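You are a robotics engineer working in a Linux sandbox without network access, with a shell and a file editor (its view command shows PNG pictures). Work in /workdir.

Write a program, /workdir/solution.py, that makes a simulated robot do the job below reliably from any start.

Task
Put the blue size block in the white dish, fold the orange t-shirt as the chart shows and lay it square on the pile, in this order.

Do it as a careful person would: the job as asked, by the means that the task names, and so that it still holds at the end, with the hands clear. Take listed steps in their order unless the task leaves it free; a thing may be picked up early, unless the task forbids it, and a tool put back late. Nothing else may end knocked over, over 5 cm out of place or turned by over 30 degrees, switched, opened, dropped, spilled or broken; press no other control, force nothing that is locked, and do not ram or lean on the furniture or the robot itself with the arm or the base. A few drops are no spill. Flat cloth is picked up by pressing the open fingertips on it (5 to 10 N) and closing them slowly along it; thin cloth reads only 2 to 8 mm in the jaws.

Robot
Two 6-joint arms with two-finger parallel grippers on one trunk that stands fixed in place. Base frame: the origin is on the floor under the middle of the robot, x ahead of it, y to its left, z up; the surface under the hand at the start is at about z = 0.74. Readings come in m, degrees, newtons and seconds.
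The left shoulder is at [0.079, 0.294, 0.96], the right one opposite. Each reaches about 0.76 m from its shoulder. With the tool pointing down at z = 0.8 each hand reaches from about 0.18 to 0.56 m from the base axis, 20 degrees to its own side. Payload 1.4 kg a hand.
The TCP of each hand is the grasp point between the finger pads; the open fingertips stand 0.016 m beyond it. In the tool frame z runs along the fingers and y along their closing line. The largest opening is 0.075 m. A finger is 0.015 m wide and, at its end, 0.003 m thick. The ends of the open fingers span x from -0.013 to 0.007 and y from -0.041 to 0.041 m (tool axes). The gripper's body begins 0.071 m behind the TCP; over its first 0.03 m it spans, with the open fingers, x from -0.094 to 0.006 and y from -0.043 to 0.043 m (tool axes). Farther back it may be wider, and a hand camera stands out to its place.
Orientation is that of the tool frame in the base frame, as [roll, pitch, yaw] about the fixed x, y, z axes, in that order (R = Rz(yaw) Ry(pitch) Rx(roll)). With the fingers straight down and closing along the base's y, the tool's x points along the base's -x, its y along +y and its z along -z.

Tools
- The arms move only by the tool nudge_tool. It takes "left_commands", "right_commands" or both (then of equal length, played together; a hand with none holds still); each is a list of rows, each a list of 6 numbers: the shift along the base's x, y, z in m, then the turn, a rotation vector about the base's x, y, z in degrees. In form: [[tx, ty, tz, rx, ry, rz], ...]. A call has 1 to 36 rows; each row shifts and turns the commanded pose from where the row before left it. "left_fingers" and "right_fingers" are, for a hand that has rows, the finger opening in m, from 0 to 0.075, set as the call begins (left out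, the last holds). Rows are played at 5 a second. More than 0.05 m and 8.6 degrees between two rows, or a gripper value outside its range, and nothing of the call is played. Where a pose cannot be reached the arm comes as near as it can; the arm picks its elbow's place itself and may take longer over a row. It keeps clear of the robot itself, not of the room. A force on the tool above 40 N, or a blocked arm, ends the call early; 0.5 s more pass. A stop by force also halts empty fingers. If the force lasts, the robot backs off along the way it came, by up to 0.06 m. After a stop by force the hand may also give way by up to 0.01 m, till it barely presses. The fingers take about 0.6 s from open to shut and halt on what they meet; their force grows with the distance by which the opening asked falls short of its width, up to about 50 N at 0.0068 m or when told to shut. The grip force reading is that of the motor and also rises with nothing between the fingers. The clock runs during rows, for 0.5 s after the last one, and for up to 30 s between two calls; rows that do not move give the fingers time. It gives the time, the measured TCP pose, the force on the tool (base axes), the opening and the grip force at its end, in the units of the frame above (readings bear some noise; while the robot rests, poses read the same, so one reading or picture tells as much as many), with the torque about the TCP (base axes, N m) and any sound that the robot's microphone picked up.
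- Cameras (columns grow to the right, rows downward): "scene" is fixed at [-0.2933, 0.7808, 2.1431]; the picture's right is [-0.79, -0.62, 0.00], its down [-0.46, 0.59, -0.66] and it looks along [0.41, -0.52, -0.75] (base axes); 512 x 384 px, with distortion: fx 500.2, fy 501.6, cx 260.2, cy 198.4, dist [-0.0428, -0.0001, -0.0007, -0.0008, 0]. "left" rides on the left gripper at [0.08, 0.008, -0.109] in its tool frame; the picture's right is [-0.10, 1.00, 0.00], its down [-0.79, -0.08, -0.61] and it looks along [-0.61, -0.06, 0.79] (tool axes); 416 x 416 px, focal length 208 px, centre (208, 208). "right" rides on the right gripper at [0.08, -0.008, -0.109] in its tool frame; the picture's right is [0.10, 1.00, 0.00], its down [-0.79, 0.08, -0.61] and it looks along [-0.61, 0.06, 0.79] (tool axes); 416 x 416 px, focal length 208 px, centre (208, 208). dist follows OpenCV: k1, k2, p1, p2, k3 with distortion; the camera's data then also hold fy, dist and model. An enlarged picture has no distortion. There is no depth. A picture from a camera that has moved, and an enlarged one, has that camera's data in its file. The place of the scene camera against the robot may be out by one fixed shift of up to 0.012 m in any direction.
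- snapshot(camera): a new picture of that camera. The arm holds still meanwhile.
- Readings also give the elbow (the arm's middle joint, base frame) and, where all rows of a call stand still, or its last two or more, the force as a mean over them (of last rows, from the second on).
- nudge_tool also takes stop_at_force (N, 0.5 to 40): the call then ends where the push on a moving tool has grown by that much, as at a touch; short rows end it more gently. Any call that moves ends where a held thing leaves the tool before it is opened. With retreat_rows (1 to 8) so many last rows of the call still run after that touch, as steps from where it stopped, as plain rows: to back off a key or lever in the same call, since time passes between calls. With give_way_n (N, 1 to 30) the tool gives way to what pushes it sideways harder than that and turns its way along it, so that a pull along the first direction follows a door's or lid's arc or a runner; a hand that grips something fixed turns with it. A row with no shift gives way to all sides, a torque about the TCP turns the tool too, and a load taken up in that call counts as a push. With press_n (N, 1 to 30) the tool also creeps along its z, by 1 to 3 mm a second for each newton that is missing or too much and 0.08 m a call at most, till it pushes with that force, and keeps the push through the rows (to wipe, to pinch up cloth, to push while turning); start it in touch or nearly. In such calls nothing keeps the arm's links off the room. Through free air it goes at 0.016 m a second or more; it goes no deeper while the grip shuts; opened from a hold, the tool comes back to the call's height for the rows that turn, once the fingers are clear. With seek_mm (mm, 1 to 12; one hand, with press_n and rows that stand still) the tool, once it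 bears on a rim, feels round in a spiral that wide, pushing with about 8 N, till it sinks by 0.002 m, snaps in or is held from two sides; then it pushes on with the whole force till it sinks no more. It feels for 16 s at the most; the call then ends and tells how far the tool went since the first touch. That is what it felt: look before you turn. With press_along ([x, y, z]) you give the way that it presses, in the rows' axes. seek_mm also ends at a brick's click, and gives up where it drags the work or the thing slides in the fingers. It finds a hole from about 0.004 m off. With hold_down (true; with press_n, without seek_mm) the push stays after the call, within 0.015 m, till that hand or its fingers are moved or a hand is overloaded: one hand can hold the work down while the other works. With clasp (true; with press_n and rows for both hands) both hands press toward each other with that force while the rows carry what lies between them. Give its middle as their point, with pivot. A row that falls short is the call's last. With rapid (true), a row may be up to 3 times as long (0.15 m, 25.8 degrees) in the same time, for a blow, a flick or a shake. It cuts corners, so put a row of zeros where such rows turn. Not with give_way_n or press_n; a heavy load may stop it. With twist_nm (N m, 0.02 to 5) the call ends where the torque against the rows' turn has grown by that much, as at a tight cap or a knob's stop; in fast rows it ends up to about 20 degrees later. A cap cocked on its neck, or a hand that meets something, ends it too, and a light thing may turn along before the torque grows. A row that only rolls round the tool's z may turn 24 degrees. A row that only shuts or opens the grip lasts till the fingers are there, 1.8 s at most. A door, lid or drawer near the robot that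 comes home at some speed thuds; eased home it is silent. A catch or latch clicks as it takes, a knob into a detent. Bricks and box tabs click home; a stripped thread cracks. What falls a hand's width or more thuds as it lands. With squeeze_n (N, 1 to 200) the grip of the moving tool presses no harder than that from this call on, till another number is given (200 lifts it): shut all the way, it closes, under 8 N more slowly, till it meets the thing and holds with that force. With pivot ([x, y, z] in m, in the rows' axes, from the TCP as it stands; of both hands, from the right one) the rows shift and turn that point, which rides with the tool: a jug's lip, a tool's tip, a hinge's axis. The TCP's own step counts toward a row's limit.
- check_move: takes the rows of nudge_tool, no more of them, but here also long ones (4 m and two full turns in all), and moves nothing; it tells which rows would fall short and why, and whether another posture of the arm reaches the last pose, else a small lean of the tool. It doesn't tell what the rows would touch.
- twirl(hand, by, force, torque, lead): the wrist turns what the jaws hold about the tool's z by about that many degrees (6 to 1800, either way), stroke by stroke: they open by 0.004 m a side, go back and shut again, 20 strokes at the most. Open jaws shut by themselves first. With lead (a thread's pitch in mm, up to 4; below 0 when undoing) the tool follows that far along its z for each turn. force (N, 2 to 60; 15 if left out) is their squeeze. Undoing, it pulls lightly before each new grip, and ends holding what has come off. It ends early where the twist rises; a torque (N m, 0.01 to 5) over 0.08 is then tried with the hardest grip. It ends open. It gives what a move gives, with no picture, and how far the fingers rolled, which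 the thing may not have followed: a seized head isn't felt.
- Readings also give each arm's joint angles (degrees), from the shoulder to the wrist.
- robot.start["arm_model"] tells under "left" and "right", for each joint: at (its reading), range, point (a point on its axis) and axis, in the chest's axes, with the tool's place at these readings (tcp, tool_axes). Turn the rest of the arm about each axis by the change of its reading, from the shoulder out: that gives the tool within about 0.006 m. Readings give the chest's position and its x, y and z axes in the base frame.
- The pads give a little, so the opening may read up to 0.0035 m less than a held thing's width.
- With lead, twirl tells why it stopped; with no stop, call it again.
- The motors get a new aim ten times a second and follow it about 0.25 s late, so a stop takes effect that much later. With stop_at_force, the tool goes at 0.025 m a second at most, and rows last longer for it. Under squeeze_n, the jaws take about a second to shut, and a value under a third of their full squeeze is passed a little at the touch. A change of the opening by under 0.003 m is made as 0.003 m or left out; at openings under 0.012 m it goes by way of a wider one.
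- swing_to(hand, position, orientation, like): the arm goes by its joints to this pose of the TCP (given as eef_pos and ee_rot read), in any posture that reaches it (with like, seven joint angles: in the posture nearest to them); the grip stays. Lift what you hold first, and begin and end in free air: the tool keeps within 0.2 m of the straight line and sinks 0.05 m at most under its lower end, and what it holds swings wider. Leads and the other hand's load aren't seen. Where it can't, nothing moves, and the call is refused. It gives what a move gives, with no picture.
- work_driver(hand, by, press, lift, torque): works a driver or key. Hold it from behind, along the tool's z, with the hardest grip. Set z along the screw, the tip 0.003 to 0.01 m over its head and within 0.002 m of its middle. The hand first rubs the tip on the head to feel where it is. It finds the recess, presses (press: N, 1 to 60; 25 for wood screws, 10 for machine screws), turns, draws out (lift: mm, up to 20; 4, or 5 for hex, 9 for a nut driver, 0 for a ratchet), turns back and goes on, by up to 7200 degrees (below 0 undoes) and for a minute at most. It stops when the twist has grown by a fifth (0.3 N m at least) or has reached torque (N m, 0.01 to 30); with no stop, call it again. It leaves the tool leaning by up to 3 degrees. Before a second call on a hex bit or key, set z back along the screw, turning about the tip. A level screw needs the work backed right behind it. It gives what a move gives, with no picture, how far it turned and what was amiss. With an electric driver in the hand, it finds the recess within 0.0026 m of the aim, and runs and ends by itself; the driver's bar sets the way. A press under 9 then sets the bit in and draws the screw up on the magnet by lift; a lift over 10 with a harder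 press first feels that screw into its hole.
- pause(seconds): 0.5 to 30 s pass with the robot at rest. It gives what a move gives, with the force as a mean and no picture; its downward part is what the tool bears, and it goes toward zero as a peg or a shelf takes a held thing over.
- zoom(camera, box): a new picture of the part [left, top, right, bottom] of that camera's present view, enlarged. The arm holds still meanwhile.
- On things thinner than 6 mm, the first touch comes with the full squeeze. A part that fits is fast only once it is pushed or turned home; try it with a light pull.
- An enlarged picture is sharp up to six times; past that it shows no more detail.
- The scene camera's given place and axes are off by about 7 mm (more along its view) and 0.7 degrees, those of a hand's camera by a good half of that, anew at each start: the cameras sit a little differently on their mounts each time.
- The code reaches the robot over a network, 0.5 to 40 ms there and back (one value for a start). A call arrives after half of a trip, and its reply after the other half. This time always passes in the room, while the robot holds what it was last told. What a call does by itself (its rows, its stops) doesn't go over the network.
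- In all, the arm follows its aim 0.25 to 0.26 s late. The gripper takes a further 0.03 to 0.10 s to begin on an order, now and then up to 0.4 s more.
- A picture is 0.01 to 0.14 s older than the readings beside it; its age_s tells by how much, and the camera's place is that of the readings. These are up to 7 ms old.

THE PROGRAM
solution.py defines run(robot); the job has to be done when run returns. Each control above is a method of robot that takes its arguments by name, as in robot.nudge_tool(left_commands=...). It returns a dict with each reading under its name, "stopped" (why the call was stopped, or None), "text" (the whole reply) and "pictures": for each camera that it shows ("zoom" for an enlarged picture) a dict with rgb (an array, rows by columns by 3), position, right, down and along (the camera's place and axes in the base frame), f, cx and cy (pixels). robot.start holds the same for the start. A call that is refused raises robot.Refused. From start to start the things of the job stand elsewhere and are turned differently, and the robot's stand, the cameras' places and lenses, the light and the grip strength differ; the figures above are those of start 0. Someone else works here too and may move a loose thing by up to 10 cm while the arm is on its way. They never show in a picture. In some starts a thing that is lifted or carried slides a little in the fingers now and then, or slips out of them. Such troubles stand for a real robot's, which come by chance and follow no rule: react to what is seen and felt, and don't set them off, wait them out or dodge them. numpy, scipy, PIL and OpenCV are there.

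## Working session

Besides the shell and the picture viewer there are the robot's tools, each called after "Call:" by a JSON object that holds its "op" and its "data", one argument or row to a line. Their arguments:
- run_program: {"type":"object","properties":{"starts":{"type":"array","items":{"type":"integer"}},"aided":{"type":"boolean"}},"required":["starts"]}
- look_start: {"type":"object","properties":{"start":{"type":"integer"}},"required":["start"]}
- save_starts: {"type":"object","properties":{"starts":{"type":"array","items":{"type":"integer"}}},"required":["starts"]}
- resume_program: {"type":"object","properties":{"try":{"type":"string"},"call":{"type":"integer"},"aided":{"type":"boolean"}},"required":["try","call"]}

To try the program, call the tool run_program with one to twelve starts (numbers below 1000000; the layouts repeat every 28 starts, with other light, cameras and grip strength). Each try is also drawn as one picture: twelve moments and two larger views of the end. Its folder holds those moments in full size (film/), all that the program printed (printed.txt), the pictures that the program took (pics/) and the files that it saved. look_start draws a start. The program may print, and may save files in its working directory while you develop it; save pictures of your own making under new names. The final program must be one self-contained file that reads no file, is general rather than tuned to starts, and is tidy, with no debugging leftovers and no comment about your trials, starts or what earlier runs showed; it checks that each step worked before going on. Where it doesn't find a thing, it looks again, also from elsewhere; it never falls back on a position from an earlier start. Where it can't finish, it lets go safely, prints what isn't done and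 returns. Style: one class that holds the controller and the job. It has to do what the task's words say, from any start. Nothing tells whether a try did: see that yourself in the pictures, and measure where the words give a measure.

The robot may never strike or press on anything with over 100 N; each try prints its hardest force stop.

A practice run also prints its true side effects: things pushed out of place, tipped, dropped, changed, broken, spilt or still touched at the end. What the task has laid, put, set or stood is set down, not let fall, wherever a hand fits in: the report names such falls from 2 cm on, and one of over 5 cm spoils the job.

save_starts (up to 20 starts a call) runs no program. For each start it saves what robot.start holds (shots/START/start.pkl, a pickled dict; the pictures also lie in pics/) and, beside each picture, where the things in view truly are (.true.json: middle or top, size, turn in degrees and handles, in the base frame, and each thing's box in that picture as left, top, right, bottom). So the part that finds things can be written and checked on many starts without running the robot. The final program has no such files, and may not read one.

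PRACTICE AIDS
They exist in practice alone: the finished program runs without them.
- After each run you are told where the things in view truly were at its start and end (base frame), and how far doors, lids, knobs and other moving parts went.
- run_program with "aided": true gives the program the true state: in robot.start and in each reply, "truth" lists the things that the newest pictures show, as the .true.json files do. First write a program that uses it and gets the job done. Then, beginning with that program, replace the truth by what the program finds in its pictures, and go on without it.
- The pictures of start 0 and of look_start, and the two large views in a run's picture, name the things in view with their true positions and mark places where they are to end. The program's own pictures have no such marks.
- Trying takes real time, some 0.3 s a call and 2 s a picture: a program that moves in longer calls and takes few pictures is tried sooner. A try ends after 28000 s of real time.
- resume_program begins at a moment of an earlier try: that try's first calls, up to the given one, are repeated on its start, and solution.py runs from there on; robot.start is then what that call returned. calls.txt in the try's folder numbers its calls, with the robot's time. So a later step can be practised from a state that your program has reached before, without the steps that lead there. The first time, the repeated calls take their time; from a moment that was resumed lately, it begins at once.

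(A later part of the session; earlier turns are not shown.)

```bash
cd /workdir && cat src/c_ctrl.py; cat m2.py
```

```text
SHORT = "out of reach"
PARKED = {"left": (at((0.32, 0.4), 0.27), pointing(0)), "right": (at((0.25, -0.28), 0.245), pointing(30))}


class Trouble(Exception):
    """A step did not work."""


class ShirtFolder:
    """The controller of both arms, and the job."""

    def __init__(self, robot):
        self.robot = robot
        self.reading = robot.start
        # For each arm: the offsets of its six joints, and the shift and turn of its camera's mount.
        self.errors = {hand: np.zeros(12) for hand in HANDS}
        self.shifts = {hand: np.zeros(3) for hand in HANDS}
        self.opening = {hand: WIDE for hand in HANDS}
        self.taken = {}                 # where each hand last shut
        self.obstacles = {"table": TABLE_TOP}
        self.apart = APART
        self.free_y = -0.075            # the table is free to the left of this
        self.take_up_readings()

    # ------------------------------------------------------------ read poses and true poses

    def read_pose(self, hand):
        angles = self.reading[hand + "_ee_rot"]
        return (np.array(self.reading[hand + "_eef_pos"], float),
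                Rotation.from_euler("xyz", angles, degrees=True).as_matrix())

    def joints(self, hand):
        return np.radians(self.reading[hand + "_joint angles"])[[0, 1, 3, 4, 5, 6]]

    def gap(self, hand):
        return self.reading[hand + "_finger_gap"]

    @staticmethod
    def home_shift(hand, errors):
        return forward_kinematics(hand, HOME)[0] - forward_kinematics(hand, HOME + errors[:6])[0]

    def true_pose(self, hand):
        """Where the middle between the fingertips truly is, and the tool's axes."""
        place, axes = forward_kinematics(hand, self.joints(hand) + self.errors[hand][:6])
        return place + self.shifts[hand] + TIP * axes[:, 2], axes

    def take_up_readings(self):
        self.commanded = {hand: self.read_pose(hand) for hand in HANDS}
        self.aim = {hand: self.true_pose(hand) for hand in HANDS}
        self.give = np.zeros(12)

    def corrected(self, picture, errors=None):
        """The picture, with its camera where the arm's errors truly put it."""
        hand, q, given = picture["hand"], picture["joints"], picture["given"]
        errors = self.errors[hand] if errors is None else errors
        read_place, read_axes = forward_kinematics(hand, q)
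        place, axes = forward_kinematics(hand, q + errors[:6])
        mount = read_axes.T @ (np.asarray(given["position"]) - read_place) + errors[6:9]
        right, down, along = (axes @ turn(errors[9:]) @ read_axes.T @ camera_axes(given).T).T
        return dict(picture, position=place + self.home_shift(hand, errors) + axes @ mount,
                    right=right, down=down, along=along)

    # ------------------------------------------------------------ moving

    def postures(self, aims, ways):
        """For a stack of ways for the tools to give way: their axes, the joint readings and the room that is lacking."""
        tools, joints, balls, room = {}, {}, [], []
        for hand, way in zip(HANDS, np.moveaxis(ways, 1, 0)):
            place, axes = aims[hand]
            yaw, tilt, lean = (turn(way[:, [k]] * axis) for k, axis in enumerate(np.eye(3)[[2, 0, 1]]))
            tools[hand] = axes = yaw @ axes @ tilt @ lean
            q, reach = inverse_kinematics(hand, place + way[:, 3:] - TIP * axes[..., 2] - self.shifts[hand], axes)
            joints[hand] = q - self.errors[hand][:6]
            truly, as_read = ball_centres(hand, np.stack([q, joints[hand]]))
            truly = truly + self.shifts[hand]
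            balls.append(np.stack([truly, as_read], axis=1))
            room += [reach, 0.17 * (joints[hand] - JOINT_RANGE[:, 0]), 0.17 * (JOINT_RANGE[:, 1] - joints[hand])]
            room += [box_distance(as_read[:, FORE], *box) - RADII[FORE] for box in TRUNK]
            room += [box_distance(truly[:, WRISTS], *box) - RADII[WRISTS] for box in self.obstacles.values()]
        left, right = balls
        squares = (left ** 2).sum(-1)[..., None] + (right ** 2).sum(-1)[:, :, None] - 2 * left @ right.swapaxes(2, 3)
        room.append((np.sqrt(squares) - RADII - RADII[:, None]).min(axis=(1, 2)) + ROOM - self.apart)
        return tools, joints, np.maximum(ROOM - np.concatenate(room, axis=1), 0)

    def give_way(self, aims, ease, start):
        """How the tools best turn aside to reach their places and keep clear; with their axes and joint readings."""
        known = {}

        def costs(give):
            if give.tobytes() not in known:
                probes = give + 1e-4 * np.eye(13, 12, -1)
                known[give.tobytes()] = np.c_[probes, self.postures(aims, probes.reshape(-1, 2, 6) * ease)[2] / 0.003]
            return known[give.tobytes()]

        give = np.zeros(12)
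        tools, joints, lacking = self.postures(aims, give.reshape(1, 2, 6))
        if lacking.any():
            give = least_squares(lambda x: costs(x)[0], start, lambda x: (costs(x)[1:] - costs(x)[0]).T / 1e-4,
                                 method="lm", x_scale=np.ones(12), ftol=3e-3, max_nfev=25).x
            tools, joints, _ = self.postures(aims, give.reshape(1, 2, 6) * ease)
        return give, {hand: tools[hand][0] for hand in HANDS}, {hand: joints[hand][0] for hand in HANDS}

    def level_tools(self, **poses):
        """The axes nearest to those of the poses that the hands can take there with their fingertips as level."""
        tools = self.give_way({**self.aim, **poses}, LEVEL, np.zeros(12))[1]
        return {hand: tools[hand] for hand in poses}

    def reaching_axes(self, left, *places):
        """The axes with which the right hand best gets past the pile to all these places, while the left has this pose."""
        turns = np.radians(np.mgrid[-40:17:4, -12:13:3, -36:37:3].reshape(3, -1).T)
        ways = np.pad(turns[:, None], ((0, 0), (1, 0), (0, 3)))
        cost = ((ways / LEVEL) ** 2).sum(axis=(1, 2))
        for place in places:
            right = at(place, -0.004), pointing(outward("right", places[0]), 20)
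            tools, _, lacking = self.postures({"left": left, "right": right}, ways)
            cost += ((lacking / 0.003) ** 2).sum(1)
        return tools["right"][cost.argmin()]

    def commands_for(self, aims):
        self.give, _, joints = self.give_way(aims, FREELY, self.give)
        return {hand: forward_kinematics(hand, joints[hand]) for hand in HANDS}

    @staticmethod
    def between(start, end, share):
        swing = Rotation.from_matrix(end[1] @ start[1].T).as_rotvec()
        return start[0] + share * (end[0] - start[0]), turn(share * swing) @ start[1]

    @staticmethod
    def step(start, end):
        return np.r_[end[0] - start[0], Rotation.from_matrix(end[1] @ start[1].T).as_rotvec(degrees=True)]

    def plan(self, legs):
        """The commanded poses, row by row, for legs of the form ({hand: (place, axes)}, speed); and where each leg ends."""
        poses, ends = [dict(self.commanded)], []

        def rows_needed(starts, goals, shift):
            steps = np.array([self.step(starts[hand], goals[hand]) for hand in HANDS]).reshape(2, 2, 3)
            return max(1, int(np.ceil((np.linalg.norm(steps, axis=2) / [shift, ROW_TURN]).max() - 1e-6)))

        def part_way(starts, goals, share):
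            return {hand: self.between(starts[hand], goals[hand], share) for hand in HANDS}

        for goals, speed in legs:
            starts = dict(self.aim)
            self.aim.update({hand: (np.array(place, float), axes) for hand, (place, axes) in goals.items()})
            count = rows_needed(starts, self.aim, min(speed / 5, ROW_SHIFT))
            for k in range(1, count + 1):
                last, pose = poses[-1], self.commands_for(part_way(starts, self.aim, k / count))
                parts = rows_needed(last, pose, ROW_SHIFT)
                poses += [part_way(last, pose, j / parts) for j in range(1, parts + 1)]
            ends.append(len(poses) - 1)
        return poses, ends

    def play(self, poses, fingers):
        """Take the tools through these poses. Returns why that was stopped, or None."""
        self.opening.update(fingers)
        self.taken.update({hand: self.aim[hand] for hand in fingers if fingers[hand] == 0})
        for first in range(0, len(poses) - 1, 36):
            part = poses[first:first + 37]
            call = {hand + "_commands": [np.round(self.step(a[hand], b[hand]), 6).tolist()
                                         for a, b in zip(part, part[1:])] for hand in HANDS}
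            if first == 0:
                call.update({hand + "_fingers": float(width) for hand, width in fingers.items()})
            self.reading = self.robot.nudge_tool(**call)
            self.commanded = dict(part[-1])
            if self.reading["stopped"] or SHORT in self.reading["text"]:
                self.take_up_readings()
                return self.reading["stopped"] or SHORT
        return None

    def move(self, *legs, fingers=None, wait=0, rest=0):
        """Play legs, with still rows before (wait) and after (rest); the fingers move as the call begins.

        Where a row falls short, or a force is read in free air, the rest is planned anew with the arms farther apart.
        Returns why it ended early, or None."""
        legs = legs or [({}, 0.1)]
        for more in (0.0, 0.012, 0.024):
            self.apart = APART + more
            poses, ends = self.plan(legs)
            stopped = self.play(poses[:1] * wait + poses + poses[-1:] * rest, fingers or {})
            aloft = min(place[2] for place, _ in self.aim.values()) > TABLE + 0.06
            if not (stopped == SHORT or stopped and aloft and "force" in stopped):
                break
            row = np.argmin([sum(np.linalg.norm(pose[hand][0] - self.commanded[hand][0]) for hand in HANDS) for pose in poses])
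            legs, fingers, wait = legs[np.searchsorted(ends, row):], None, 0
        self.apart = APART
        return stopped

    # ------------------------------------------------------------ looking

    def snap(self, hand):
        """A picture from a hand's camera, once its arm has come to rest."""
        if np.abs(inverse_kinematics(hand, *self.commanded[hand])[0] - self.joints(hand)).max() > np.radians(1):
            self.move(rest=2)
        given = self.robot.snapshot(camera=hand)["pictures"][hand]
        other = HANDS[hand == "left"]
        other_arm = ball_centres(other, self.joints(other) + self.errors[other][:6]) + self.shifts[other]
        return self.corrected(dict(given, hand=hand, joints=self.joints(hand), given=given, other_arm=other_arm))

    def look(self, **poses):
        """Take the hands to these poses, and a picture with each; empty fingers open out of the view."""
        self.move((poses, 0.25), fingers={hand: WIDE for hand in poses if 0 < self.opening[hand] < WIDE}, rest=1)
        return [self.snap(hand) for hand in poses]

    def look_at(self, hand, place, yaw, lean, distance):
        """A picture with this place in the middle of what the fingers leave free."""
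        axes = pointing(yaw, lean)
        return self.look(**{hand: (place - axes @ (CAMERA + distance * unit([-0.17, 0, 1])), axes)})[0]

    def park(self, *hands):
        self.move(({hand: PARKED[hand] for hand in hands}, 0.25))

    def survey(self, shift=0.0):
        """Pictures of the whole work place, from postures that differ in every joint."""
        stations = [  # x, y, height and yaw of the left hand, then of the right
            ((0.25, 0.20, 0.28, 0), (0.25, -0.20, 0.28, 0)),
            ((0.27, 0.35, 0.36, 0), (0.25, -0.28, 0.36, 15)),
            ((0.42, 0.28, 0.27, -25), (0.42, -0.25, 0.26, 10)),
            ((0.38, 0.38, 0.26, -75), (0.40, -0.15, 0.22, -30)),
            ((0.30, 0.12, 0.28, -60), (0.33, -0.30, 0.24, 60)),
            ((0.36, 0.10, 0.24, 15), (0.25, -0.22, 0.20, 25)),
            ((0.48, 0.30, 0.20, 0), (0.33, -0.08, 0.26, 75)),
            ((0.30, 0.45, 0.28, -10), (0.28, -0.02, 0.30, 35))]
        pictures = []
        for station in stations:
            pictures += self.look(**{hand: (at((x + shift, y), height - TIP), pointing(yaw))
                                     for hand, (x, y, height, yaw) in zip(HANDS, station)})
        return pictures

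    def calibrate(self, pictures):
        """Find the arms' errors that make the lines of sight to the same spots meet."""
        marks = [landmarks(picture) for picture in pictures]
        index, lines = [[], []], [[], []]
        for i in range(len(pictures)):
            for j in range(i):
                for k, (n, chosen) in enumerate(zip((i, j), pair_landmarks(marks[i], marks[j]))):
                    index[k] += [n] * len(chosen)
                    lines[k] += list(sight_lines(pictures[n], marks[n][0][chosen]))
        if len(index[0]) < 60:
            return False
        index, lines = np.array(index), np.array(lines)
        spread = np.tile(np.r_[np.radians([0.6, 0.6, 0.6, 3, 2.5, 2.5]), [0.003] * 3, np.radians([0.3] * 3)], 2)

        def misses(x):
            errors = dict(zip(HANDS, (x * spread).reshape(2, 12)))
            cameras = [self.corrected(picture, errors[picture["hand"]]) for picture in pictures]
            origin = np.array([camera["position"] for camera in cameras])
            a, b = np.einsum("kni,knij->knj", lines, np.array([camera_axes(c) for c in cameras])[index])
            base = origin[index[1]] - origin[index[0]]
            scale = np.sqrt((np.cross(a, base) ** 2).sum(1) + (np.cross(b, base) ** 2).sum(1))
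            return pictures[0]["f"] * (np.cross(a, b) * base).sum(1) / scale

        x = np.zeros(24)
        for tolerance in (8, 3, 1):
            def residuals(x):
                miss = misses(x) / tolerance
                return np.r_[0.5 * np.sign(miss) * np.sqrt(np.log1p(miss ** 2)), x]
            x = least_squares(residuals, x, max_nfev=10).x
        if np.median(np.abs(misses(x))) > 1.5:
            return False
        self.errors = dict(zip(HANDS, (x * spread).reshape(2, 12)))
        self.shifts = {hand: self.home_shift(hand, self.errors[hand]) for hand in HANDS}
        self.aim = {hand: self.true_pose(hand) for hand in HANDS}
        return True

"""m2.py RUN [starts]: final placement by truth: edges beyond the pile's (mm): left,right(u) near,far(v)"""
from lib import *
import re
mm=lambda a:(np.array(a)*1000).round().astype(int).tolist()
r=sys.argv[1];D=[f'{r}_start{s}' for s in sys.argv[2:]] or sorted([d[5:-1] for d in glob.glob(f'runs/{r}_start*/')],key=lambda d:int(d.split('start')[1]))
for d in D:
    ST=pickle.load(open(f'runs/{d}/states.pkl','rb'));T=ST[max(ST)]['truth'];L=open(f'runs/{d}/log.txt').read().split('\n')
    if not any(' done ' in l for l in L): print(d[4:],'not done');continue
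    t,p=T['orange t-shirt'],T['pile'];F=Frame(p['centre'][:2],wrap(p['yaw']+90,180))
    z=[]
    for i,l in enumerate(L):
        if l.startswith('PINCH packet'):
            h=l.split('] ')[1][0];m=re.search(r'\| '+h+r' \[\s*\S+\s+\S+\s+(\S+?)\s*\].*? t(-?\d+)',L[i-2]);z.append(f"{h}{float(m[1])*1000-740:.0f}/{l.split('] ')[1].split()[1]}")
    e=[l for l in L if l.startswith('END')][-1];ln=re.search(r'\] \S+ (\S+)',e)[1]
    c=F.uv(np.array(t['corners']));c=c[np.lexsort((c[:,0]>0,c[:,1]>0))]
    print(d[4:],'mid',mm(F.uv(t['centre'])),'N',mm(F.uv(t['neck'])),'out',*[mm(np.abs(x)-[.1075,.122]) for x in c],'top',mm(t['top_z']),'len',ln,*z)
```

```bash
cd /workdir; for s in 127 126 131 122; do echo == $s; grep -n "" runs/039_start$s/log.txt | tail -n 16 | sed -E "s/ t[0-9.]+ rt[0-9]+//; s/ +/ /g; s/\b0\././g" | cut -c1-230; done
```

```text
== 127
139:#162 packet | l [ .515 -.011 1.024] e[-1 1 -6] gap7.0 y-21 l35 t-25 | r [.356 .002 1.021] e[-2 0 -9] gap7.4 y-3 l17 t23 
140:#163 packet | l [ .527 -.101 1.03 ] e[ 0 -3 0] gap7.0 y65 l-0 t-39 | r [ .555 -.247 1.029] e[-6 6 -1] gap7.4 y67 l24 t-13 
141:#164 packet | l [ .303 -.151 .806] e[ 7 -2 0] gap7.0 y57 l-2 t-1 | r [ .33 -.302 .807] e[0 2 1] gap7.4 y92 l26 t-0 
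142:#165 packet | l [ .258 -.155 .89 ] e[ 1 3 -6] gap19.9 y53 l-3 t2 | r [ .287 -.311 .898] e[-3 1 2] gap20.3 y92 l25 t0 
143:#166 done | l [.321 .397 1.009] e[ 1 -3 -1] gap19.9 y-0 l3 t1 | r [ .288 -.311 .899] e[-3 1 2] gap20.3 y92 l25 t0 
144:#167 done | l [.321 .398 1.008] e[ 1 -2 -2] gap19.9 y0 l3 t1 | r [ .375 -.215 1.029] e[-1 1 0] gap74.9 y-0 l8 t2 
145:#169 done | l [.321 .399 1.008] e[ 1 -2 -2] gap19.9 y0 l3 t1 | r [ .275 -.134 1.029] e[-1 2 -1] gap74.9 y0 l5 t3 
146:#171 done | l [.321 .398 1.008] e[ 1 -2 -2] gap19.9 y-0 l3 t1 | r [ .313 -.293 1.029] e[-3 2 0] gap74.9 y15 l6 t-1 
147: done truth [[.423, -.192, .786], [.458, -.283, .788], [.37, -.196, .807], [.415, -.16, .788], [.489, -.218, .783]] .3
148:TROUBLE <run_path>.Trouble: the shirt does not lie square and face up on the pile
149:#174 letgo | l [.321 .398 1.009] e[-1 0 1] gap19.9 y0 l3 t1 | r [ .314 -.294 1.03 ] e[1 0 0] gap74.9 y15 l6 t-1 
150:#175 letgo | l [.321 .398 1.009] e[0 0 1] gap19.9 y0 l3 t1 | r [ .314 -.293 1.029] e[1 0 0] gap74.9 y15 l6 t-1 
151:#176 letgo | l [.32 .399 1.097] e[-1 1 -2] gap74.5 y-0 l20 t8 | r [ .315 -.294 1.117] e[ 2 -1 -3] gap74.9 y15 l26 t-6 
152:#177 letgo | l [.319 .401 1.013] e[-1 1 3] gap74.5 y-0 l3 t1 | r [ .253 -.283 .987] e[ 3 -4 2] gap74.9 y30 l1 t-0 
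153:#178 end | l [.319 .402 1.012] e[-1 1 3] gap74.5 y-0 l2 t1 | r [ .241 -.401 .98 ] e[1 0 0] gap74.9 y-20 l-0 t-0 
154: end truth [[.423, -.192, .786], [.458, -.283, .788], [.37, -.196, .807], [.415, -.16, .788], [.489, -.218, .783]] .3 .818
== 126
134:#158 packetR | l [.52 .031 .758] e[2 2 2] gap6.1 y-23 l37 t-39 | r [.375 .043 .897] e[ 0 -3 3] gap74.9 y40 l15 t0 
135:#160 packet | l [.519 .03 .757] e[2 1 1] gap6.1 y-23 l37 t-39 | r [.352 .036 .747] e[-1 1 14] gap56.2 y0 l16 t9 
136:#161 packet | l [.519 .029 .757] e[2 1 1] gap6.1 y-23 l37 t-39 | r [.358 .043 .75 ] e[ 4 7 13] gap6.5 y0 l17 t11 
137:PINCH packet [.056 .009] r 6.5 y0 l17 t11 F4
138:END [.433 .013] 88.0 .249 [ .085 -.083]
139:#162 packet | l [.515 .013 1.024] e[-3 2 -6] gap6.1 y-18 l32 t-25 | r [.347 .013 1.025] e[-3 -3 -6] gap6.5 y-0 l17 t23 
140:#163 packet | l [ .494 -.056 1.027] e[-2 1 -3] gap6.1 y67 l-7 t-28 | r [ .528 -.217 1.03 ] e[-6 3 -1] gap6.5 y85 l28 t-9 
141:#164 packet | l [ .273 -.113 .808] e[ 8 -3 2] gap5.8 y58 l-2 t-1 | r [ .305 -.273 .807] e[2 1 2] gap6.5 y93 l25 t-0 
142:#165 packet | l [ .225 -.117 .89 ] e[-1 3 -6] gap19.8 y53 l-3 t2 | r [ .261 -.283 .897] e[-3 0 1] gap20.2 y93 l25 t0 
143:#166 done | l [.318 .402 1.01 ] e[-2 2 0] gap19.8 y0 l2 t1 | r [ .262 -.283 .898] e[-3 0 1] gap20.2 y94 l25 t0 
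144:#167 done | l [.318 .402 1.01 ] e[-2 2 0] gap19.8 y0 l2 t1 | r [ .344 -.181 1.031] e[-2 -1 1] gap74.9 y-0 l5 t2 
145:#169 done | l [.318 .402 1.01 ] e[-3 2 0] gap19.8 y0 l2 t1 | r [ .247 -.099 1.03 ] e[0 1 0] gap74.9 y-0 l3 t3 
146:#171 done | l [.318 .403 1.01 ] e[-3 3 0] gap19.8 y1 l2 t1 | r [ .286 -.26 1.033] e[-1 0 3] gap74.9 y15 l4 t-0 
147: done truth [[.406, -.14, .793], [.437, -.206, .788], [.374, -.169, .796], [.378, -.101, .797], [.47, -.159, .783]] .3
148:#174 end | l [.318 .402 1.01 ] e[-2 2 0] gap19.8 y0 l2 t1 | r [ .239 -.4 .985] e[-1 0 5] gap74.9 y-20 l0 t-0 
149: end truth [[.406, -.14, .793], [.437, -.206, .788], [.374, -.169, .796], [.378, -.101, .797], [.47, -.159, .783]] .3 .822
== 131
150:#175 packet | l [.507 .016 .758] e[2 0 2] gap6.5 y-30 l38 t-39 | r [.346 .043 .748] e[ 2 3 15] gap56.2 y-6 l16 t10 
151:#176 packet | l [.507 .016 .758] e[2 0 2] gap6.5 y-30 l38 t-39 | r [.35 .049 .75 ] e[ 6 9 12] gap7.2 y-6 l17 t12 
152:PINCH packet [.056 .009] r 7.2 y-6 l17 t12 F4
153:END [.423 .011] 81.6 .248 [ .081 -.085]
154:#177 packet | l [.502 .001 1.027] e[-2 1 -3] gap6.5 y-24 l34 t-25 | r [.338 .022 1.023] e[-1 -2 -7] gap7.2 y-7 l17 t23 
155:#178 packet | l [ .55 -.125 1.032] e[-2 -5 2] gap6.1 y65 l-9 t-47 | r [ .579 -.275 1.028] e[-5 8 -2] gap6.8 y77 l33 t-17 
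156:#179 packet | l [ .328 -.172 .814] e[ 7 -5 7] gap6.1 y60 l-2 t-3 | r [ .353 -.328 .804] e[ 1 2 -2] gap6.8 y91 l26 t0 
157:#180 packet | l [ .282 -.174 .896] e[1 0 0] gap19.8 y55 l-1 t-5 | r [ .314 -.338 .892] e[ 1 -1 -4] gap20.1 y91 l25 t0 
158:#181 done | l [.322 .397 1.009] e[ 1 -3 -1] gap19.8 y0 l4 t2 | r [ .314 -.338 .892] e[ 1 -1 -4] gap20.1 y91 l25 t0 
159:#182 done | l [.322 .397 1.009] e[ 2 -3 -1] gap19.8 y0 l4 t2 | r [ .399 -.237 1.028] e[ 1 -2 -2] gap74.9 y0 l8 t2 
160:#184 done | l [.322 .397 1.009] e[ 2 -3 -1] gap19.8 y0 l4 t2 | r [ .298 -.155 1.029] e[ 0 0 -1] gap74.9 y0 l5 t3 
161:#186 done | l [.322 .398 1.009] e[ 2 -3 -1] gap19.8 y0 l5 t2 | r [ .337 -.314 1.026] e[-1 1 -4] gap74.9 y15 l5 t-2 
162:#187 done | l [.322 .398 1.009] e[ 2 -3 -1] gap19.8 y0 l5 t2 | r [ .338 -.314 1.027] e[ 0 1 -3] gap74.9 y15 l5 t-2 
163: done truth [[.491, -.192, .792], [.519, -.264, .79], [.421, -.199, .799], [.456, -.175, .796], [.519, -.205, .781]] .27
164:#190 end | l [.322 .398 1.009] e[ 2 -2 -1] gap19.8 y0 l5 t2 | r [ .24 -.401 .978] e[-1 -2 -2] gap74.9 y-20 l-0 t-0 
165: end truth [[.491, -.192, .792], [.519, -.264, .79], [.421, -.199, .799], [.456, -.175, .796], [.519, -.205, .781]] .27 .82
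== 122
144:#169 packet | l [ .523 -.001 .758] e[3 1 2] gap7.0 y-23 l41 t-40 | r [.37 .002 .744] e[ 0 1 11] gap56.0 y1 l16 t9 
145:#170 packet | l [ .523 -.001 .758] e[3 1 2] gap7.0 y-23 l41 t-40 | r [.375 .01 .747] e[ 5 8 14] gap6.3 y1 l17 t11 
146:PINCH packet [.056 .009] r 6.3 y1 l17 t11 F8
147:END [ .441 -.014] 88.7 .252 [ .08 -.074]
148:#171 packet | l [ .518 -.016 1.021] e[-2 1 -9] gap7.0 y-17 l33 t-25 | r [ .366 -.017 1.027] e[-1 -4 -3] gap6.3 y0 l17 t23 
149:#172 packet | l [ .547 -.189 1.031] e[-4 2 1] gap6.8 y42 l11 t-55 | r [ .521 -.318 1.039] e[ 5 22 10] gap6.1 y60 l30 t-4 
150:#173 packet | l [ .327 -.142 .805] e[ 6 -6 0] gap6.8 y37 l-0 t-2 | r [ .287 -.283 .81 ] e[2 2 4] gap6.1 y66 l26 t0 
151:#174 packet | l [ .28 -.127 .891] e[-1 -1 -5] gap19.8 y36 l-0 t0 | r [ .242 -.277 .894] e[-5 -1 -2] gap19.9 y67 l25 t0 
152:#175 done | l [.316 .402 1.007] e[-4 2 -3] gap19.8 y-0 l1 t1 | r [ .241 -.277 .895] e[-5 -1 -2] gap19.9 y66 l25 t0 
153:#176 done | l [.317 .403 1.007] e[-4 3 -3] gap19.8 y0 l1 t1 | r [ .365 -.228 1.031] e[0 1 1] gap74.9 y-0 l5 t1 
154:#178 done | l [.316 .403 1.007] e[-4 3 -3] gap19.8 y0 l1 t1 | r [ .265 -.149 1.03 ] e[0 0 0] gap74.9 y-0 l2 t2 
155:#180 done | l [.316 .403 1.007] e[-4 3 -3] gap19.8 y0 l1 t1 | r [ .307 -.307 1.034] e[2 2 4] gap74.9 y15 l3 t-1 
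156:#181 done | l [.316 .403 1.007] e[-4 3 -3] gap19.8 y0 l1 t1 | r [ .307 -.307 1.033] e[2 2 4] gap74.9 y15 l3 t-1 
157: done truth [[.449, -.206, .789], [.456, -.296, .789], [.404, -.21, .804], [.458, -.159, .794], [.495, -.247, .761]] .28
158:#184 end | l [.316 .403 1.007] e[-4 3 -3] gap19.8 y0 l1 t1 | r [ .263 -.378 .99 ] e[21 23 12] gap73.7 y-13 l5 t5 the right forearm leant on something, up to 7 N
159: end truth [[.449, -.206, .789], [.456, -.296, .789], [.404, -.21, .804], [.458, -.159, .794], [.495, -.247, .761]] .28 .822
```

```bash
cd /workdir; cat mk.sh; ls; cat emb.py; ls dev 2>/dev/null
```

```text
#!/bin/sh
# mk.sh [experiment]
cd /workdir
if [ -n "$1" ]; then cat src/[a-y]*.py dev/dev.py dev/common.py dev/$1.py > solution.py; else cat src/*.py > solution.py; fi
python3 -m py_compile solution.py
__pycache__
ba.py
ba2.py
balls.pkl
cam.py
cmodel.py
dev
dev_v1
dry.py
ed.py
emb.py
ex.py
fake.py
fitb.py
fitc.py
fitcoll.py
hy.py
kin.py
lay.py
lg.sh
lib.py
m1.py
m2.py
m3.py
m4.npy
m4.py
m5.py
mk.sh
mont.py
ph.py
pics
raw.py
runs
shots
sk.npy
sk.py
sm.sh
solution.py
src
src_v1
src_v2
src_v3
src_v4
src_v5
src_v6
src_v7
srch.py
srch2.py
srch3.py
st.py
start0
sub.py
t1.py
t10.py
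t11.py
t12.py
t13.py
t14.py
t15.py
t16.py
t17.py
t2.py
t3.py
t4.py
t5.py
t6.py
t7.py
t8.py
t9.py
top.py
v
vv.py
wc.py
yel.py
zoomtop.py
"""emb.py run:call ... : embed saved states into solution.py for resume_program"""
import sys,pickle,base64
L=[]
for a in sys.argv[1:]:
    r,c=a.split(':');L.append(pickle.load(open(f'/workdir/runs/{r}/states.pkl','rb'))[int(c)])
s=open('/workdir/solution.py').read().replace("STATES=b''","STATES="+repr(base64.b64encode(pickle.dumps(L))))
open('/workdir/solution.py','w').write(s)
base.py
common.py
dev.py
e1.py
e10.py
e11.py
e12.py
e13.py
e14.py
e15.py
e16.py
e17.py
e18.py
e19.py
e2.py
e20.py
e21.py
e22.py
e23.py
e3.py
e4.py
e5.py
e6.py
e7.py
e8.py
e9.py
```

```bash
cd /workdir
cp -r src src_v8; cat dev/dev.py dev/common.py dev/e22.py; cat dev/e23.py; ls runs/039_start127 runs/039_start127/film; tail -n 22 runs/039_start127/calls.txt | cut -c1-200
```

```text
# ======================================================== development only
import pickle, time, base64
STATES=b''
np.set_printoptions(precision=3,suppress=True,linewidth=220)
class Spy:
    def __init__(s,robot): s.r=robot; s.start=robot.start; s.Refused=robot.Refused; s.n=0; s.truth={}; s.take(robot.start)
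    def take(s,r):
        for t in r.get('truth') or []:
            if t['name']=='folded orange t-shirt':
                s.truth['pile' if t['centre'][2]>0.76 else 'pile0']=t
            else: s.truth[t['name']+('_top' if 'top' in t else '')]=t
    def __getattr__(s,k):
        f=getattr(s.r,k)
        def g(**kw):
            s.n+=1; r=f(**kw); s.take(r); return r
        return g
class Dev(ShirtFolder):
    def __init__(s,robot):
        s.lines=[]; s.pics=[]; s.t0=time.time(); s.tag=''
        s.states={}
        super().__init__(Spy(robot))
        s.resumed=False
        for st in (pickle.loads(base64.b64decode(STATES)) if STATES else []):
            if robot.start['time']>0 and np.linalg.norm(st['pos']-np.r_[robot.start['left_eef_pos'],robot.start['right_eef_pos']])<0.006 and abs(st['time']-robot.start['time'])<3:
                s.__dict__.update({k:Frame(*v[1:]) if isinstance(v,tuple) and isinstance(v[0],str) else v for k,v in st['state'].items()});s.robot.truth={**st['truth'],**s.robot.truth};s.robot.n=st['n'];s.resumed=True
                if 'give' not in st['state']: s.shifts={h:s.home_shift(h,s.errors[h]) for h in HANDS};s.aim={h:s.true_pose(h) for h in HANDS}
        assert s.resumed or robot.start['time']==0
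    def mark(s):
        s.states[s.robot.n]=pickle.loads(pickle.dumps(dict(state=s.state(),truth=s.robot.truth,n=s.robot.n,time=s.reading['time'],pos=np.r_[s.reading['left_eef_pos'],s.reading['right_eef_pos']])))
    def say(s,*a):
        s.lines.append(' '.join(map(str,a))); open('log.txt','w').write('\n'.join(s.lines)+'\n')
    def move(s,*legs,**kw):
        r=super().move(*legs,**kw)
        s.say(f"#{s.robot.n} t{s.reading['time']:.1f} rt{time.time()-s.t0:.0f} {s.tag}",*[f"| {h[0]} {s.true_pose(h)[0]} e{((s.read_pose(h)[0]-s.commanded[h][0])*1000).round().astype(int)} gap{s.gap(h)*1000:.1f} {s.angles(h)}" for h in HANDS],r or '',*[l for l in s.reading['text'].split('\n') if not any(k in l for k in ('mean force','_eef','_ee_','_wrist','_finger_','_grip_','_joint','_elbow','chest','time:','joints allow','stops so','truth'))][:3])
        s.mark()
        return r
    def angles(s,h):
        R=s.true_pose(h)[1];y=R[:,1];yaw=bearing(y)-90
        return f" y{wrap(yaw):.0f} l{np.degrees(np.arctan2(R[:2,2]@heading(yaw),-R[2,2])):.0f} t{np.degrees(np.arcsin(y[2])):.0f}"+(f" OFF{off*1000:.0f}" if (off:=np.linalg.norm(s.commanded[h][0]+TIP*s.commanded[h][1][:,2]-forward_kinematics(h,inverse_kinematics(h,s.aim[h][0]-TIP*R[:,2]-s.shifts[h],R)[0]-s.errors[h][:6])[0]-TIP*s.commanded[h][1][:,2]))>0.004 else '')
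    def snap(s,hand):
        p=super().snap(hand); s.keep(p); return p
    def keep(s,p):
        q={k:v for k,v in p.items() if k!='given'}
        if 'given' in p: q['given']={k:v for k,v in p['given'].items() if k!='rgb'}
        q.update(tag=s.tag,call=s.robot.n,truth=dict(s.robot.truth),errors=dict(s.errors)); s.pics.append(q); s.mark()
    def scene(s):
        s.keep(dict(s.robot.snapshot(camera='scene')['pictures']['scene'],hand='scene'))
        if 'orange t-shirt' in s.robot.truth: s.say('   ',s.tag,'truth',s.corners().round(3).tolist(),s.robot.truth['orange t-shirt'].get('lies_open'))
    def corners(s):
        t=s.robot.truth['orange t-shirt']; return np.array(t['own_corners']+[t['neck']])
    def save(s): pickle.dump(s.pics,open('pics.pkl','wb')); pickle.dump(s.states,open('states.pkl','wb'))
    def state(s): return {k:(('Frame',v.origin,v.yaw,v.height) if isinstance(v,Frame) else v) for k,v in s.__dict__.items() if k not in("robot","reading","lines","pics","t0","states","resumed","pictures","cloth")}
def run(robot):
    d=Exp(robot)
    try: d.go()
    except Exception:
        import traceback; d.say(traceback.format_exc()); print(traceback.format_exc().strip().split('\n')[-1][:150])
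    finally: d.save()
def tagged(name,tag):
    def f(s,*a,**k):
        old=s.tag;s.tag=tag(s,*a) if callable(tag) else tag
        try: return getattr(super(Com,s),name)(*a,**k)
        finally: s.tag=old;s.mark()
    return f
class Com(Dev):
    take_stock=tagged('take_stock','survey');move_block=tagged('move_block','block');pick_block=tagged('pick_block','pick');put_block=tagged('put_block','put')
    sleeve_spot=tagged('sleeve_spot','S1');hem_spot=tagged('hem_spot','tip');shake_out=tagged('shake_out','shake');open_flap=tagged('open_flap','H1')
    lay_out=tagged('lay_out','lay_out');spread=tagged('spread','spread');smooth=tagged('smooth','smooth')
    fold_near_side=tagged('fold_near_side','flat');fold_far_side=tagged('fold_far_side','one')
    fold_in_half=tagged('fold_in_half','strip');stack=tagged('stack','packet');corner_spot=tagged('corner_spot',lambda s,h,*a:s.tag+h[0].upper())
    def look_at_pile(s):
        old=s.tag;s.tag='pile' if old=='packet' else 'done'
        P=super().look_at_pile();s.scene();s.tag=old;return P
    def overview(s,x,y):
        c=super().overview(x,y);s.tell();s.say('AREA',s.tag,round(area(c),3));return c
    def tell(s):
        if 'orange t-shirt' in s.robot.truth: s.say('   ',s.tag,'truth',s.corners().round(3).tolist(),s.robot.truth['orange t-shirt'].get('lies_open'),s.robot.truth['orange t-shirt']['top_z'])
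    def pinch(s,spots,*a):
        r=super().pinch(spots,*a);s.say('PINCH',s.tag,np.array(a),*[f"{h[0]} {s.gap(h)*1000:.1f}{s.angles(h)} F{np.linalg.norm(s.reading[h+'_wrist_force']):.0f}" for h in spots]);return r
    def take_side(s,*a):
        r=super().take_side(*a);s.say('TIPS',s.tag,s.shirt.origin,round(s.shirt.yaw,1),*r[0].values());return r
    def turn_side_over(s,side,lands,tools):
        s.say('LANDS',*[np.array(v) for v in lands.values()]);super().turn_side_over(side,lands,tools)
    def take_end(s,*a):
        r=super().take_end(*a);s.say('END',s.shirt.origin,round(s.shirt.yaw,1),round(r[0],3),np.array(list(r[1].values())));return r
    def collar_of(s,F,e):
        old=s.tag;s.tag='collar';v=super().collar_of(F,e);s.scene();s.tag=old
        s.say('COLLAR',np.array([e,v]),'truth',round(F.uv(s.corners()[4])[1]+0.011,3) if 'orange t-shirt' in s.robot.truth else None);return v
    def play(s,poses,fingers):
        r=super().play(poses,fingers)
        if r: s.say('STOP',s.tag,r[:110])
        return r
    def zoom(s,point,size=0.12):
        p=s.robot.snapshot(camera='scene')['pictures']['scene'];c=project(p,point);r=size*p['f']/np.linalg.norm(np.array(p['position'])-point)
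        c=np.clip(c,[r*4/3,r],[511-r*4/3,383-r]);box=[int(c[0]-r*4/3),int(c[1]-r),int(c[0]+r*4/3),int(c[1]+r)]
        s.keep(dict(s.robot.zoom(camera='scene',box=box)['pictures']['zoom'],hand='zoom'))
    def number(s):
        t=s.robot.start.get('truth') or [];c=[x['centre'] for x in t if x['name']=='blue size block']
        return {(284,-52):0,(288,-155):1,(420,-168):2,(323,-114):3,(293,-258):4,(279,-148):5,(356,-117):6,(348,-192):7,(314,-212):8,(365,-237):9,(336,-214):10,(427,-51):18}.get((round(c[0][0]*1000),round(c[0][1]*1000)) if c else 0,-1)

class Exp(Com):
    def open_flap(s):
        s.tag='laid';s.look(left=(at(s.aim['right'][0][:2]+[0.05,0.33],0.29),pointing(0)))
        s.tell();s.tag='spread';super().open_flap()
    def wipe(s,*a):
        old=s.tag;s.tag='wipe';super().wipe(*a);s.tag=old
    def let_go(s):
        import traceback;s.say('TROUBLE',traceback.format_exc().strip().split('\n')[-1]);s.tag='letgo';super().let_go()
    def go(s):
        s.work();s.tag='end';s.move(({'right':(at((0.24,-0.4),0.24),pointing(-20)),'left':PARKED['left']},0.25));s.zoom(at(s.pile.origin,0.05),0.15);s.tell()
    def draw_out(s,f): s.say('DRAW');super().draw_out(f)

class Exp(Com):
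    def open_flap(s):
        s.tag='laid';s.look(left=(at(s.aim['right'][0][:2]+[0.05,0.33],0.29),pointing(0)))
        s.tell();s.tag='spread';super().open_flap()
    def wipe(s,*a):
        old=s.tag;s.tag='wipe';super().wipe(*a);s.tag=old
    def let_go(s):
        import traceback;s.say('TROUBLE',traceback.format_exc().strip().split('\n')[-1]);s.tag='letgo';super().let_go()
    def go(s):
        s.work();s.tag='end';s.move(({'right':(at((0.22,-0.36),0.2),pointing(-30)),'left':(at((0.3,0.45),0.2),pointing(30))},0.25));s.zoom(at(s.pile.origin,0.05),0.15);s.tell()
    def draw_out(s,f): s.say('DRAW');super().draw_out(f)
    def go(s):
        s.taken={};s.tag='shake';s.take(s.hem_spot, 0.048, thickness=(0.0022, 0.02));s.tag='lay_out';s.lay_out();s.open_flap();s.smooth()
runs/039_start127:
calls.txt
film
film.png
log.txt
pics
pics.pkl
printed.txt
solution.py
states.pkl

runs/039_start127/film:
00_0s.png
01_18s.png
02_54s.png
03_73s.png
04_95s.png
05_123s.png
06_152s.png
07_192s.png
08_228s.png
09_256s.png
10_305s.png
11_312s.png
159 272.9 s snapshot
160 276.1 s nudge_tool
161 277.8 s nudge_tool
162 280.6 s nudge_tool
163 284.4 s nudge_tool
164 289.0 s nudge_tool
165 295.4 s nudge_tool
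166 298.4 s nudge_tool
167 301.6 s nudge_tool
168 301.6 s snapshot
169 303.0 s nudge_tool
170 303.1 s snapshot
171 304.6 s nudge_tool
172 304.6 s snapshot
173 304.6 s snapshot
174 305.5 s nudge_tool
175 306.3 s nudge_tool
176 308.4 s nudge_tool
177 310.1 s nudge_tool
178 311.8 s nudge_tool
179 311.8 s snapshot
180 311.9 s zoom
```

```bash
cd /workdir && grep -E "^END|PINCH packet|COLLAR" runs/039_start127/log.txt; grep -n "truth" runs/039_start127/log.txt | tail -n 8 | cut -c1-200; cat t9.py; cat t11.py; python3 t11.py v/a.png 0.0012 6 039:packet
```

```text
END [0.424 0.001] 86.9 0.479 [ 0.061 -0.059]
COLLAR [0.238 0.236] truth 0.241
PINCH packet [0.056 0.009] l 7.4 y-21 l17 t9 F3
PINCH packet [0.056 0.009] r 7.4 y-3 l17 t12 F5
END [ 0.435 -0.004] 85.0 0.25 [ 0.081 -0.078]
89:    one truth [[0.582, -0.001, 0.747], [0.402, 0.02, 0.756], [0.468, 0.354, 0.759], [0.638, 0.401, 0.755], [0.444, 0.475, 0.744]] 0.71 0.774
101:    strip truth [[0.448, 0.023, 0.755], [0.414, 0.01, 0.756], [0.474, 0.339, 0.75], [0.467, 0.396, 0.763], [0.447, 0.466, 0.744]] 0.51 0.777
115:    collar truth [[0.413, -0.077, 0.944], [0.409, -0.101, 0.974], [0.477, 0.1, 0.75], [0.472, 0.157, 0.763], [0.456, 0.229, 0.742]] 0.36
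116:COLLAR [0.238 0.236] truth 0.241
123:    pile truth [[0.433, 0.191, 0.746], [0.429, 0.224, 0.745], [0.477, 0.105, 0.749], [0.477, 0.175, 0.755], [0.458, 0.233, 0.742]] 0.27
127:    packet truth [[0.433, 0.191, 0.746], [0.429, 0.224, 0.745], [0.477, 0.105, 0.749], [0.477, 0.175, 0.755], [0.458, 0.233, 0.742]] 0.27 0.779
147:    done truth [[0.423, -0.192, 0.786], [0.458, -0.283, 0.788], [0.37, -0.196, 0.807], [0.415, -0.16, 0.788], [0.489, -0.218, 0.783]] 0.3
154:    end truth [[0.423, -0.192, 0.786], [0.458, -0.283, 0.788], [0.37, -0.196, 0.807], [0.415, -0.16, 0.788], [0.489, -0.218, 0.783]] 0.3 0.818
"""t9.py out cols width run:tag:hand ... raw pictures"""
from lib import *
out,cols,w=sys.argv[1],int(sys.argv[2]),int(sys.argv[3]);ims=[]
for a in sys.argv[4:]:
    r,tags,hand,*k=a.split(':')
    for d in sorted(glob.glob(f'runs/{r}' if 'start' in r else f'runs/{r}_*'),key=lambda d:int(d.split('start')[1]) if os.path.isdir(d) else 0):
      if not os.path.exists(d+'/pics.pkl'): continue
      P=[p for p in load(d[5:]) if p['tag'] in tags.split(',') and p['hand']==hand]
      if k and P: P=[P[int(k[0])]]
      for p in P:
        im=np.ascontiguousarray(p['rgb'][...,::-1]);im=cv2.resize(im,(w,w*im.shape[0]//im.shape[1]),interpolation=cv2.INTER_CUBIC);label(im,d[5:]+' '+p['tag']);ims.append(im)
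mont(ims,cols,out)
"""t11.py out step cols run_start:tag[:k] ... views in the frame of the NEXT move after the look (i.e. fitted frame)"""
from lib import *
out,step,cols=sys.argv[1],float(sys.argv[2]),int(sys.argv[3]);ims=[]
exec(open('t7.py').read().split('ims=[]')[1].split('for a in')[0])
for a in sys.argv[4:]:
    r,tags,*k=a.split(':');k=int(k[0]) if k else 0
    for d in sorted(glob.glob(f'runs/{r}' if 'start' in r else f'runs/{r}_*'),key=lambda d:int(d.split('start')[1]) if os.path.isdir(d) else 0):
      if not os.path.exists(d+'/pics.pkl'): continue
      A=load(d[5:]);ST=pickle.load(open(d+'/states.pkl','rb'))
      for tag in tags.split(','):
        G=groups([p for p in A if p['tag']==tag and p['hand'] in HANDS])
        if len(G)<=k or not G: continue
        P=G[k];c=min([n for n in ST if n>P[-1]['call']+1] or [max(ST)]);F=Frame(*ST[c]['state']['shirt'][1:])
        u,v={'flat':((-.29,.29),(-.04,.53)),'smooth':((-.29,.29),(-.04,.53)),'pre':((-.15,.29),(-.04,.53)),'one':((-.15,.29),(-.04,.53)),'packet':((-.15,.15),(-.05,.3))}.get(tag,((-.15,.15),(-.04,.53)))
        g=FG(F,u,v,step);im=mosaic(P,g,0.005)
        if tag in('flat','one','smooth','pre'): poly(im,g,F.place(PATTERN),(255,255,0))
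        else:
            L=0.245 if tag=='packet' else 0.484
            poly(im,g,F.place([(-.1,0),(.1,0),(.1,L),(-.1,L)]))
        t=P[-1]['truth'].get('orange t-shirt')
        if t:
            for n,q in zip(['H1','H2','S2','S1','N'],t['own_corners']+[t['neck']]): dot(im,g,q,name=n)
        label(im,d[14:]+' '+tag);ims.append(im)
mont(ims,cols,out)
```

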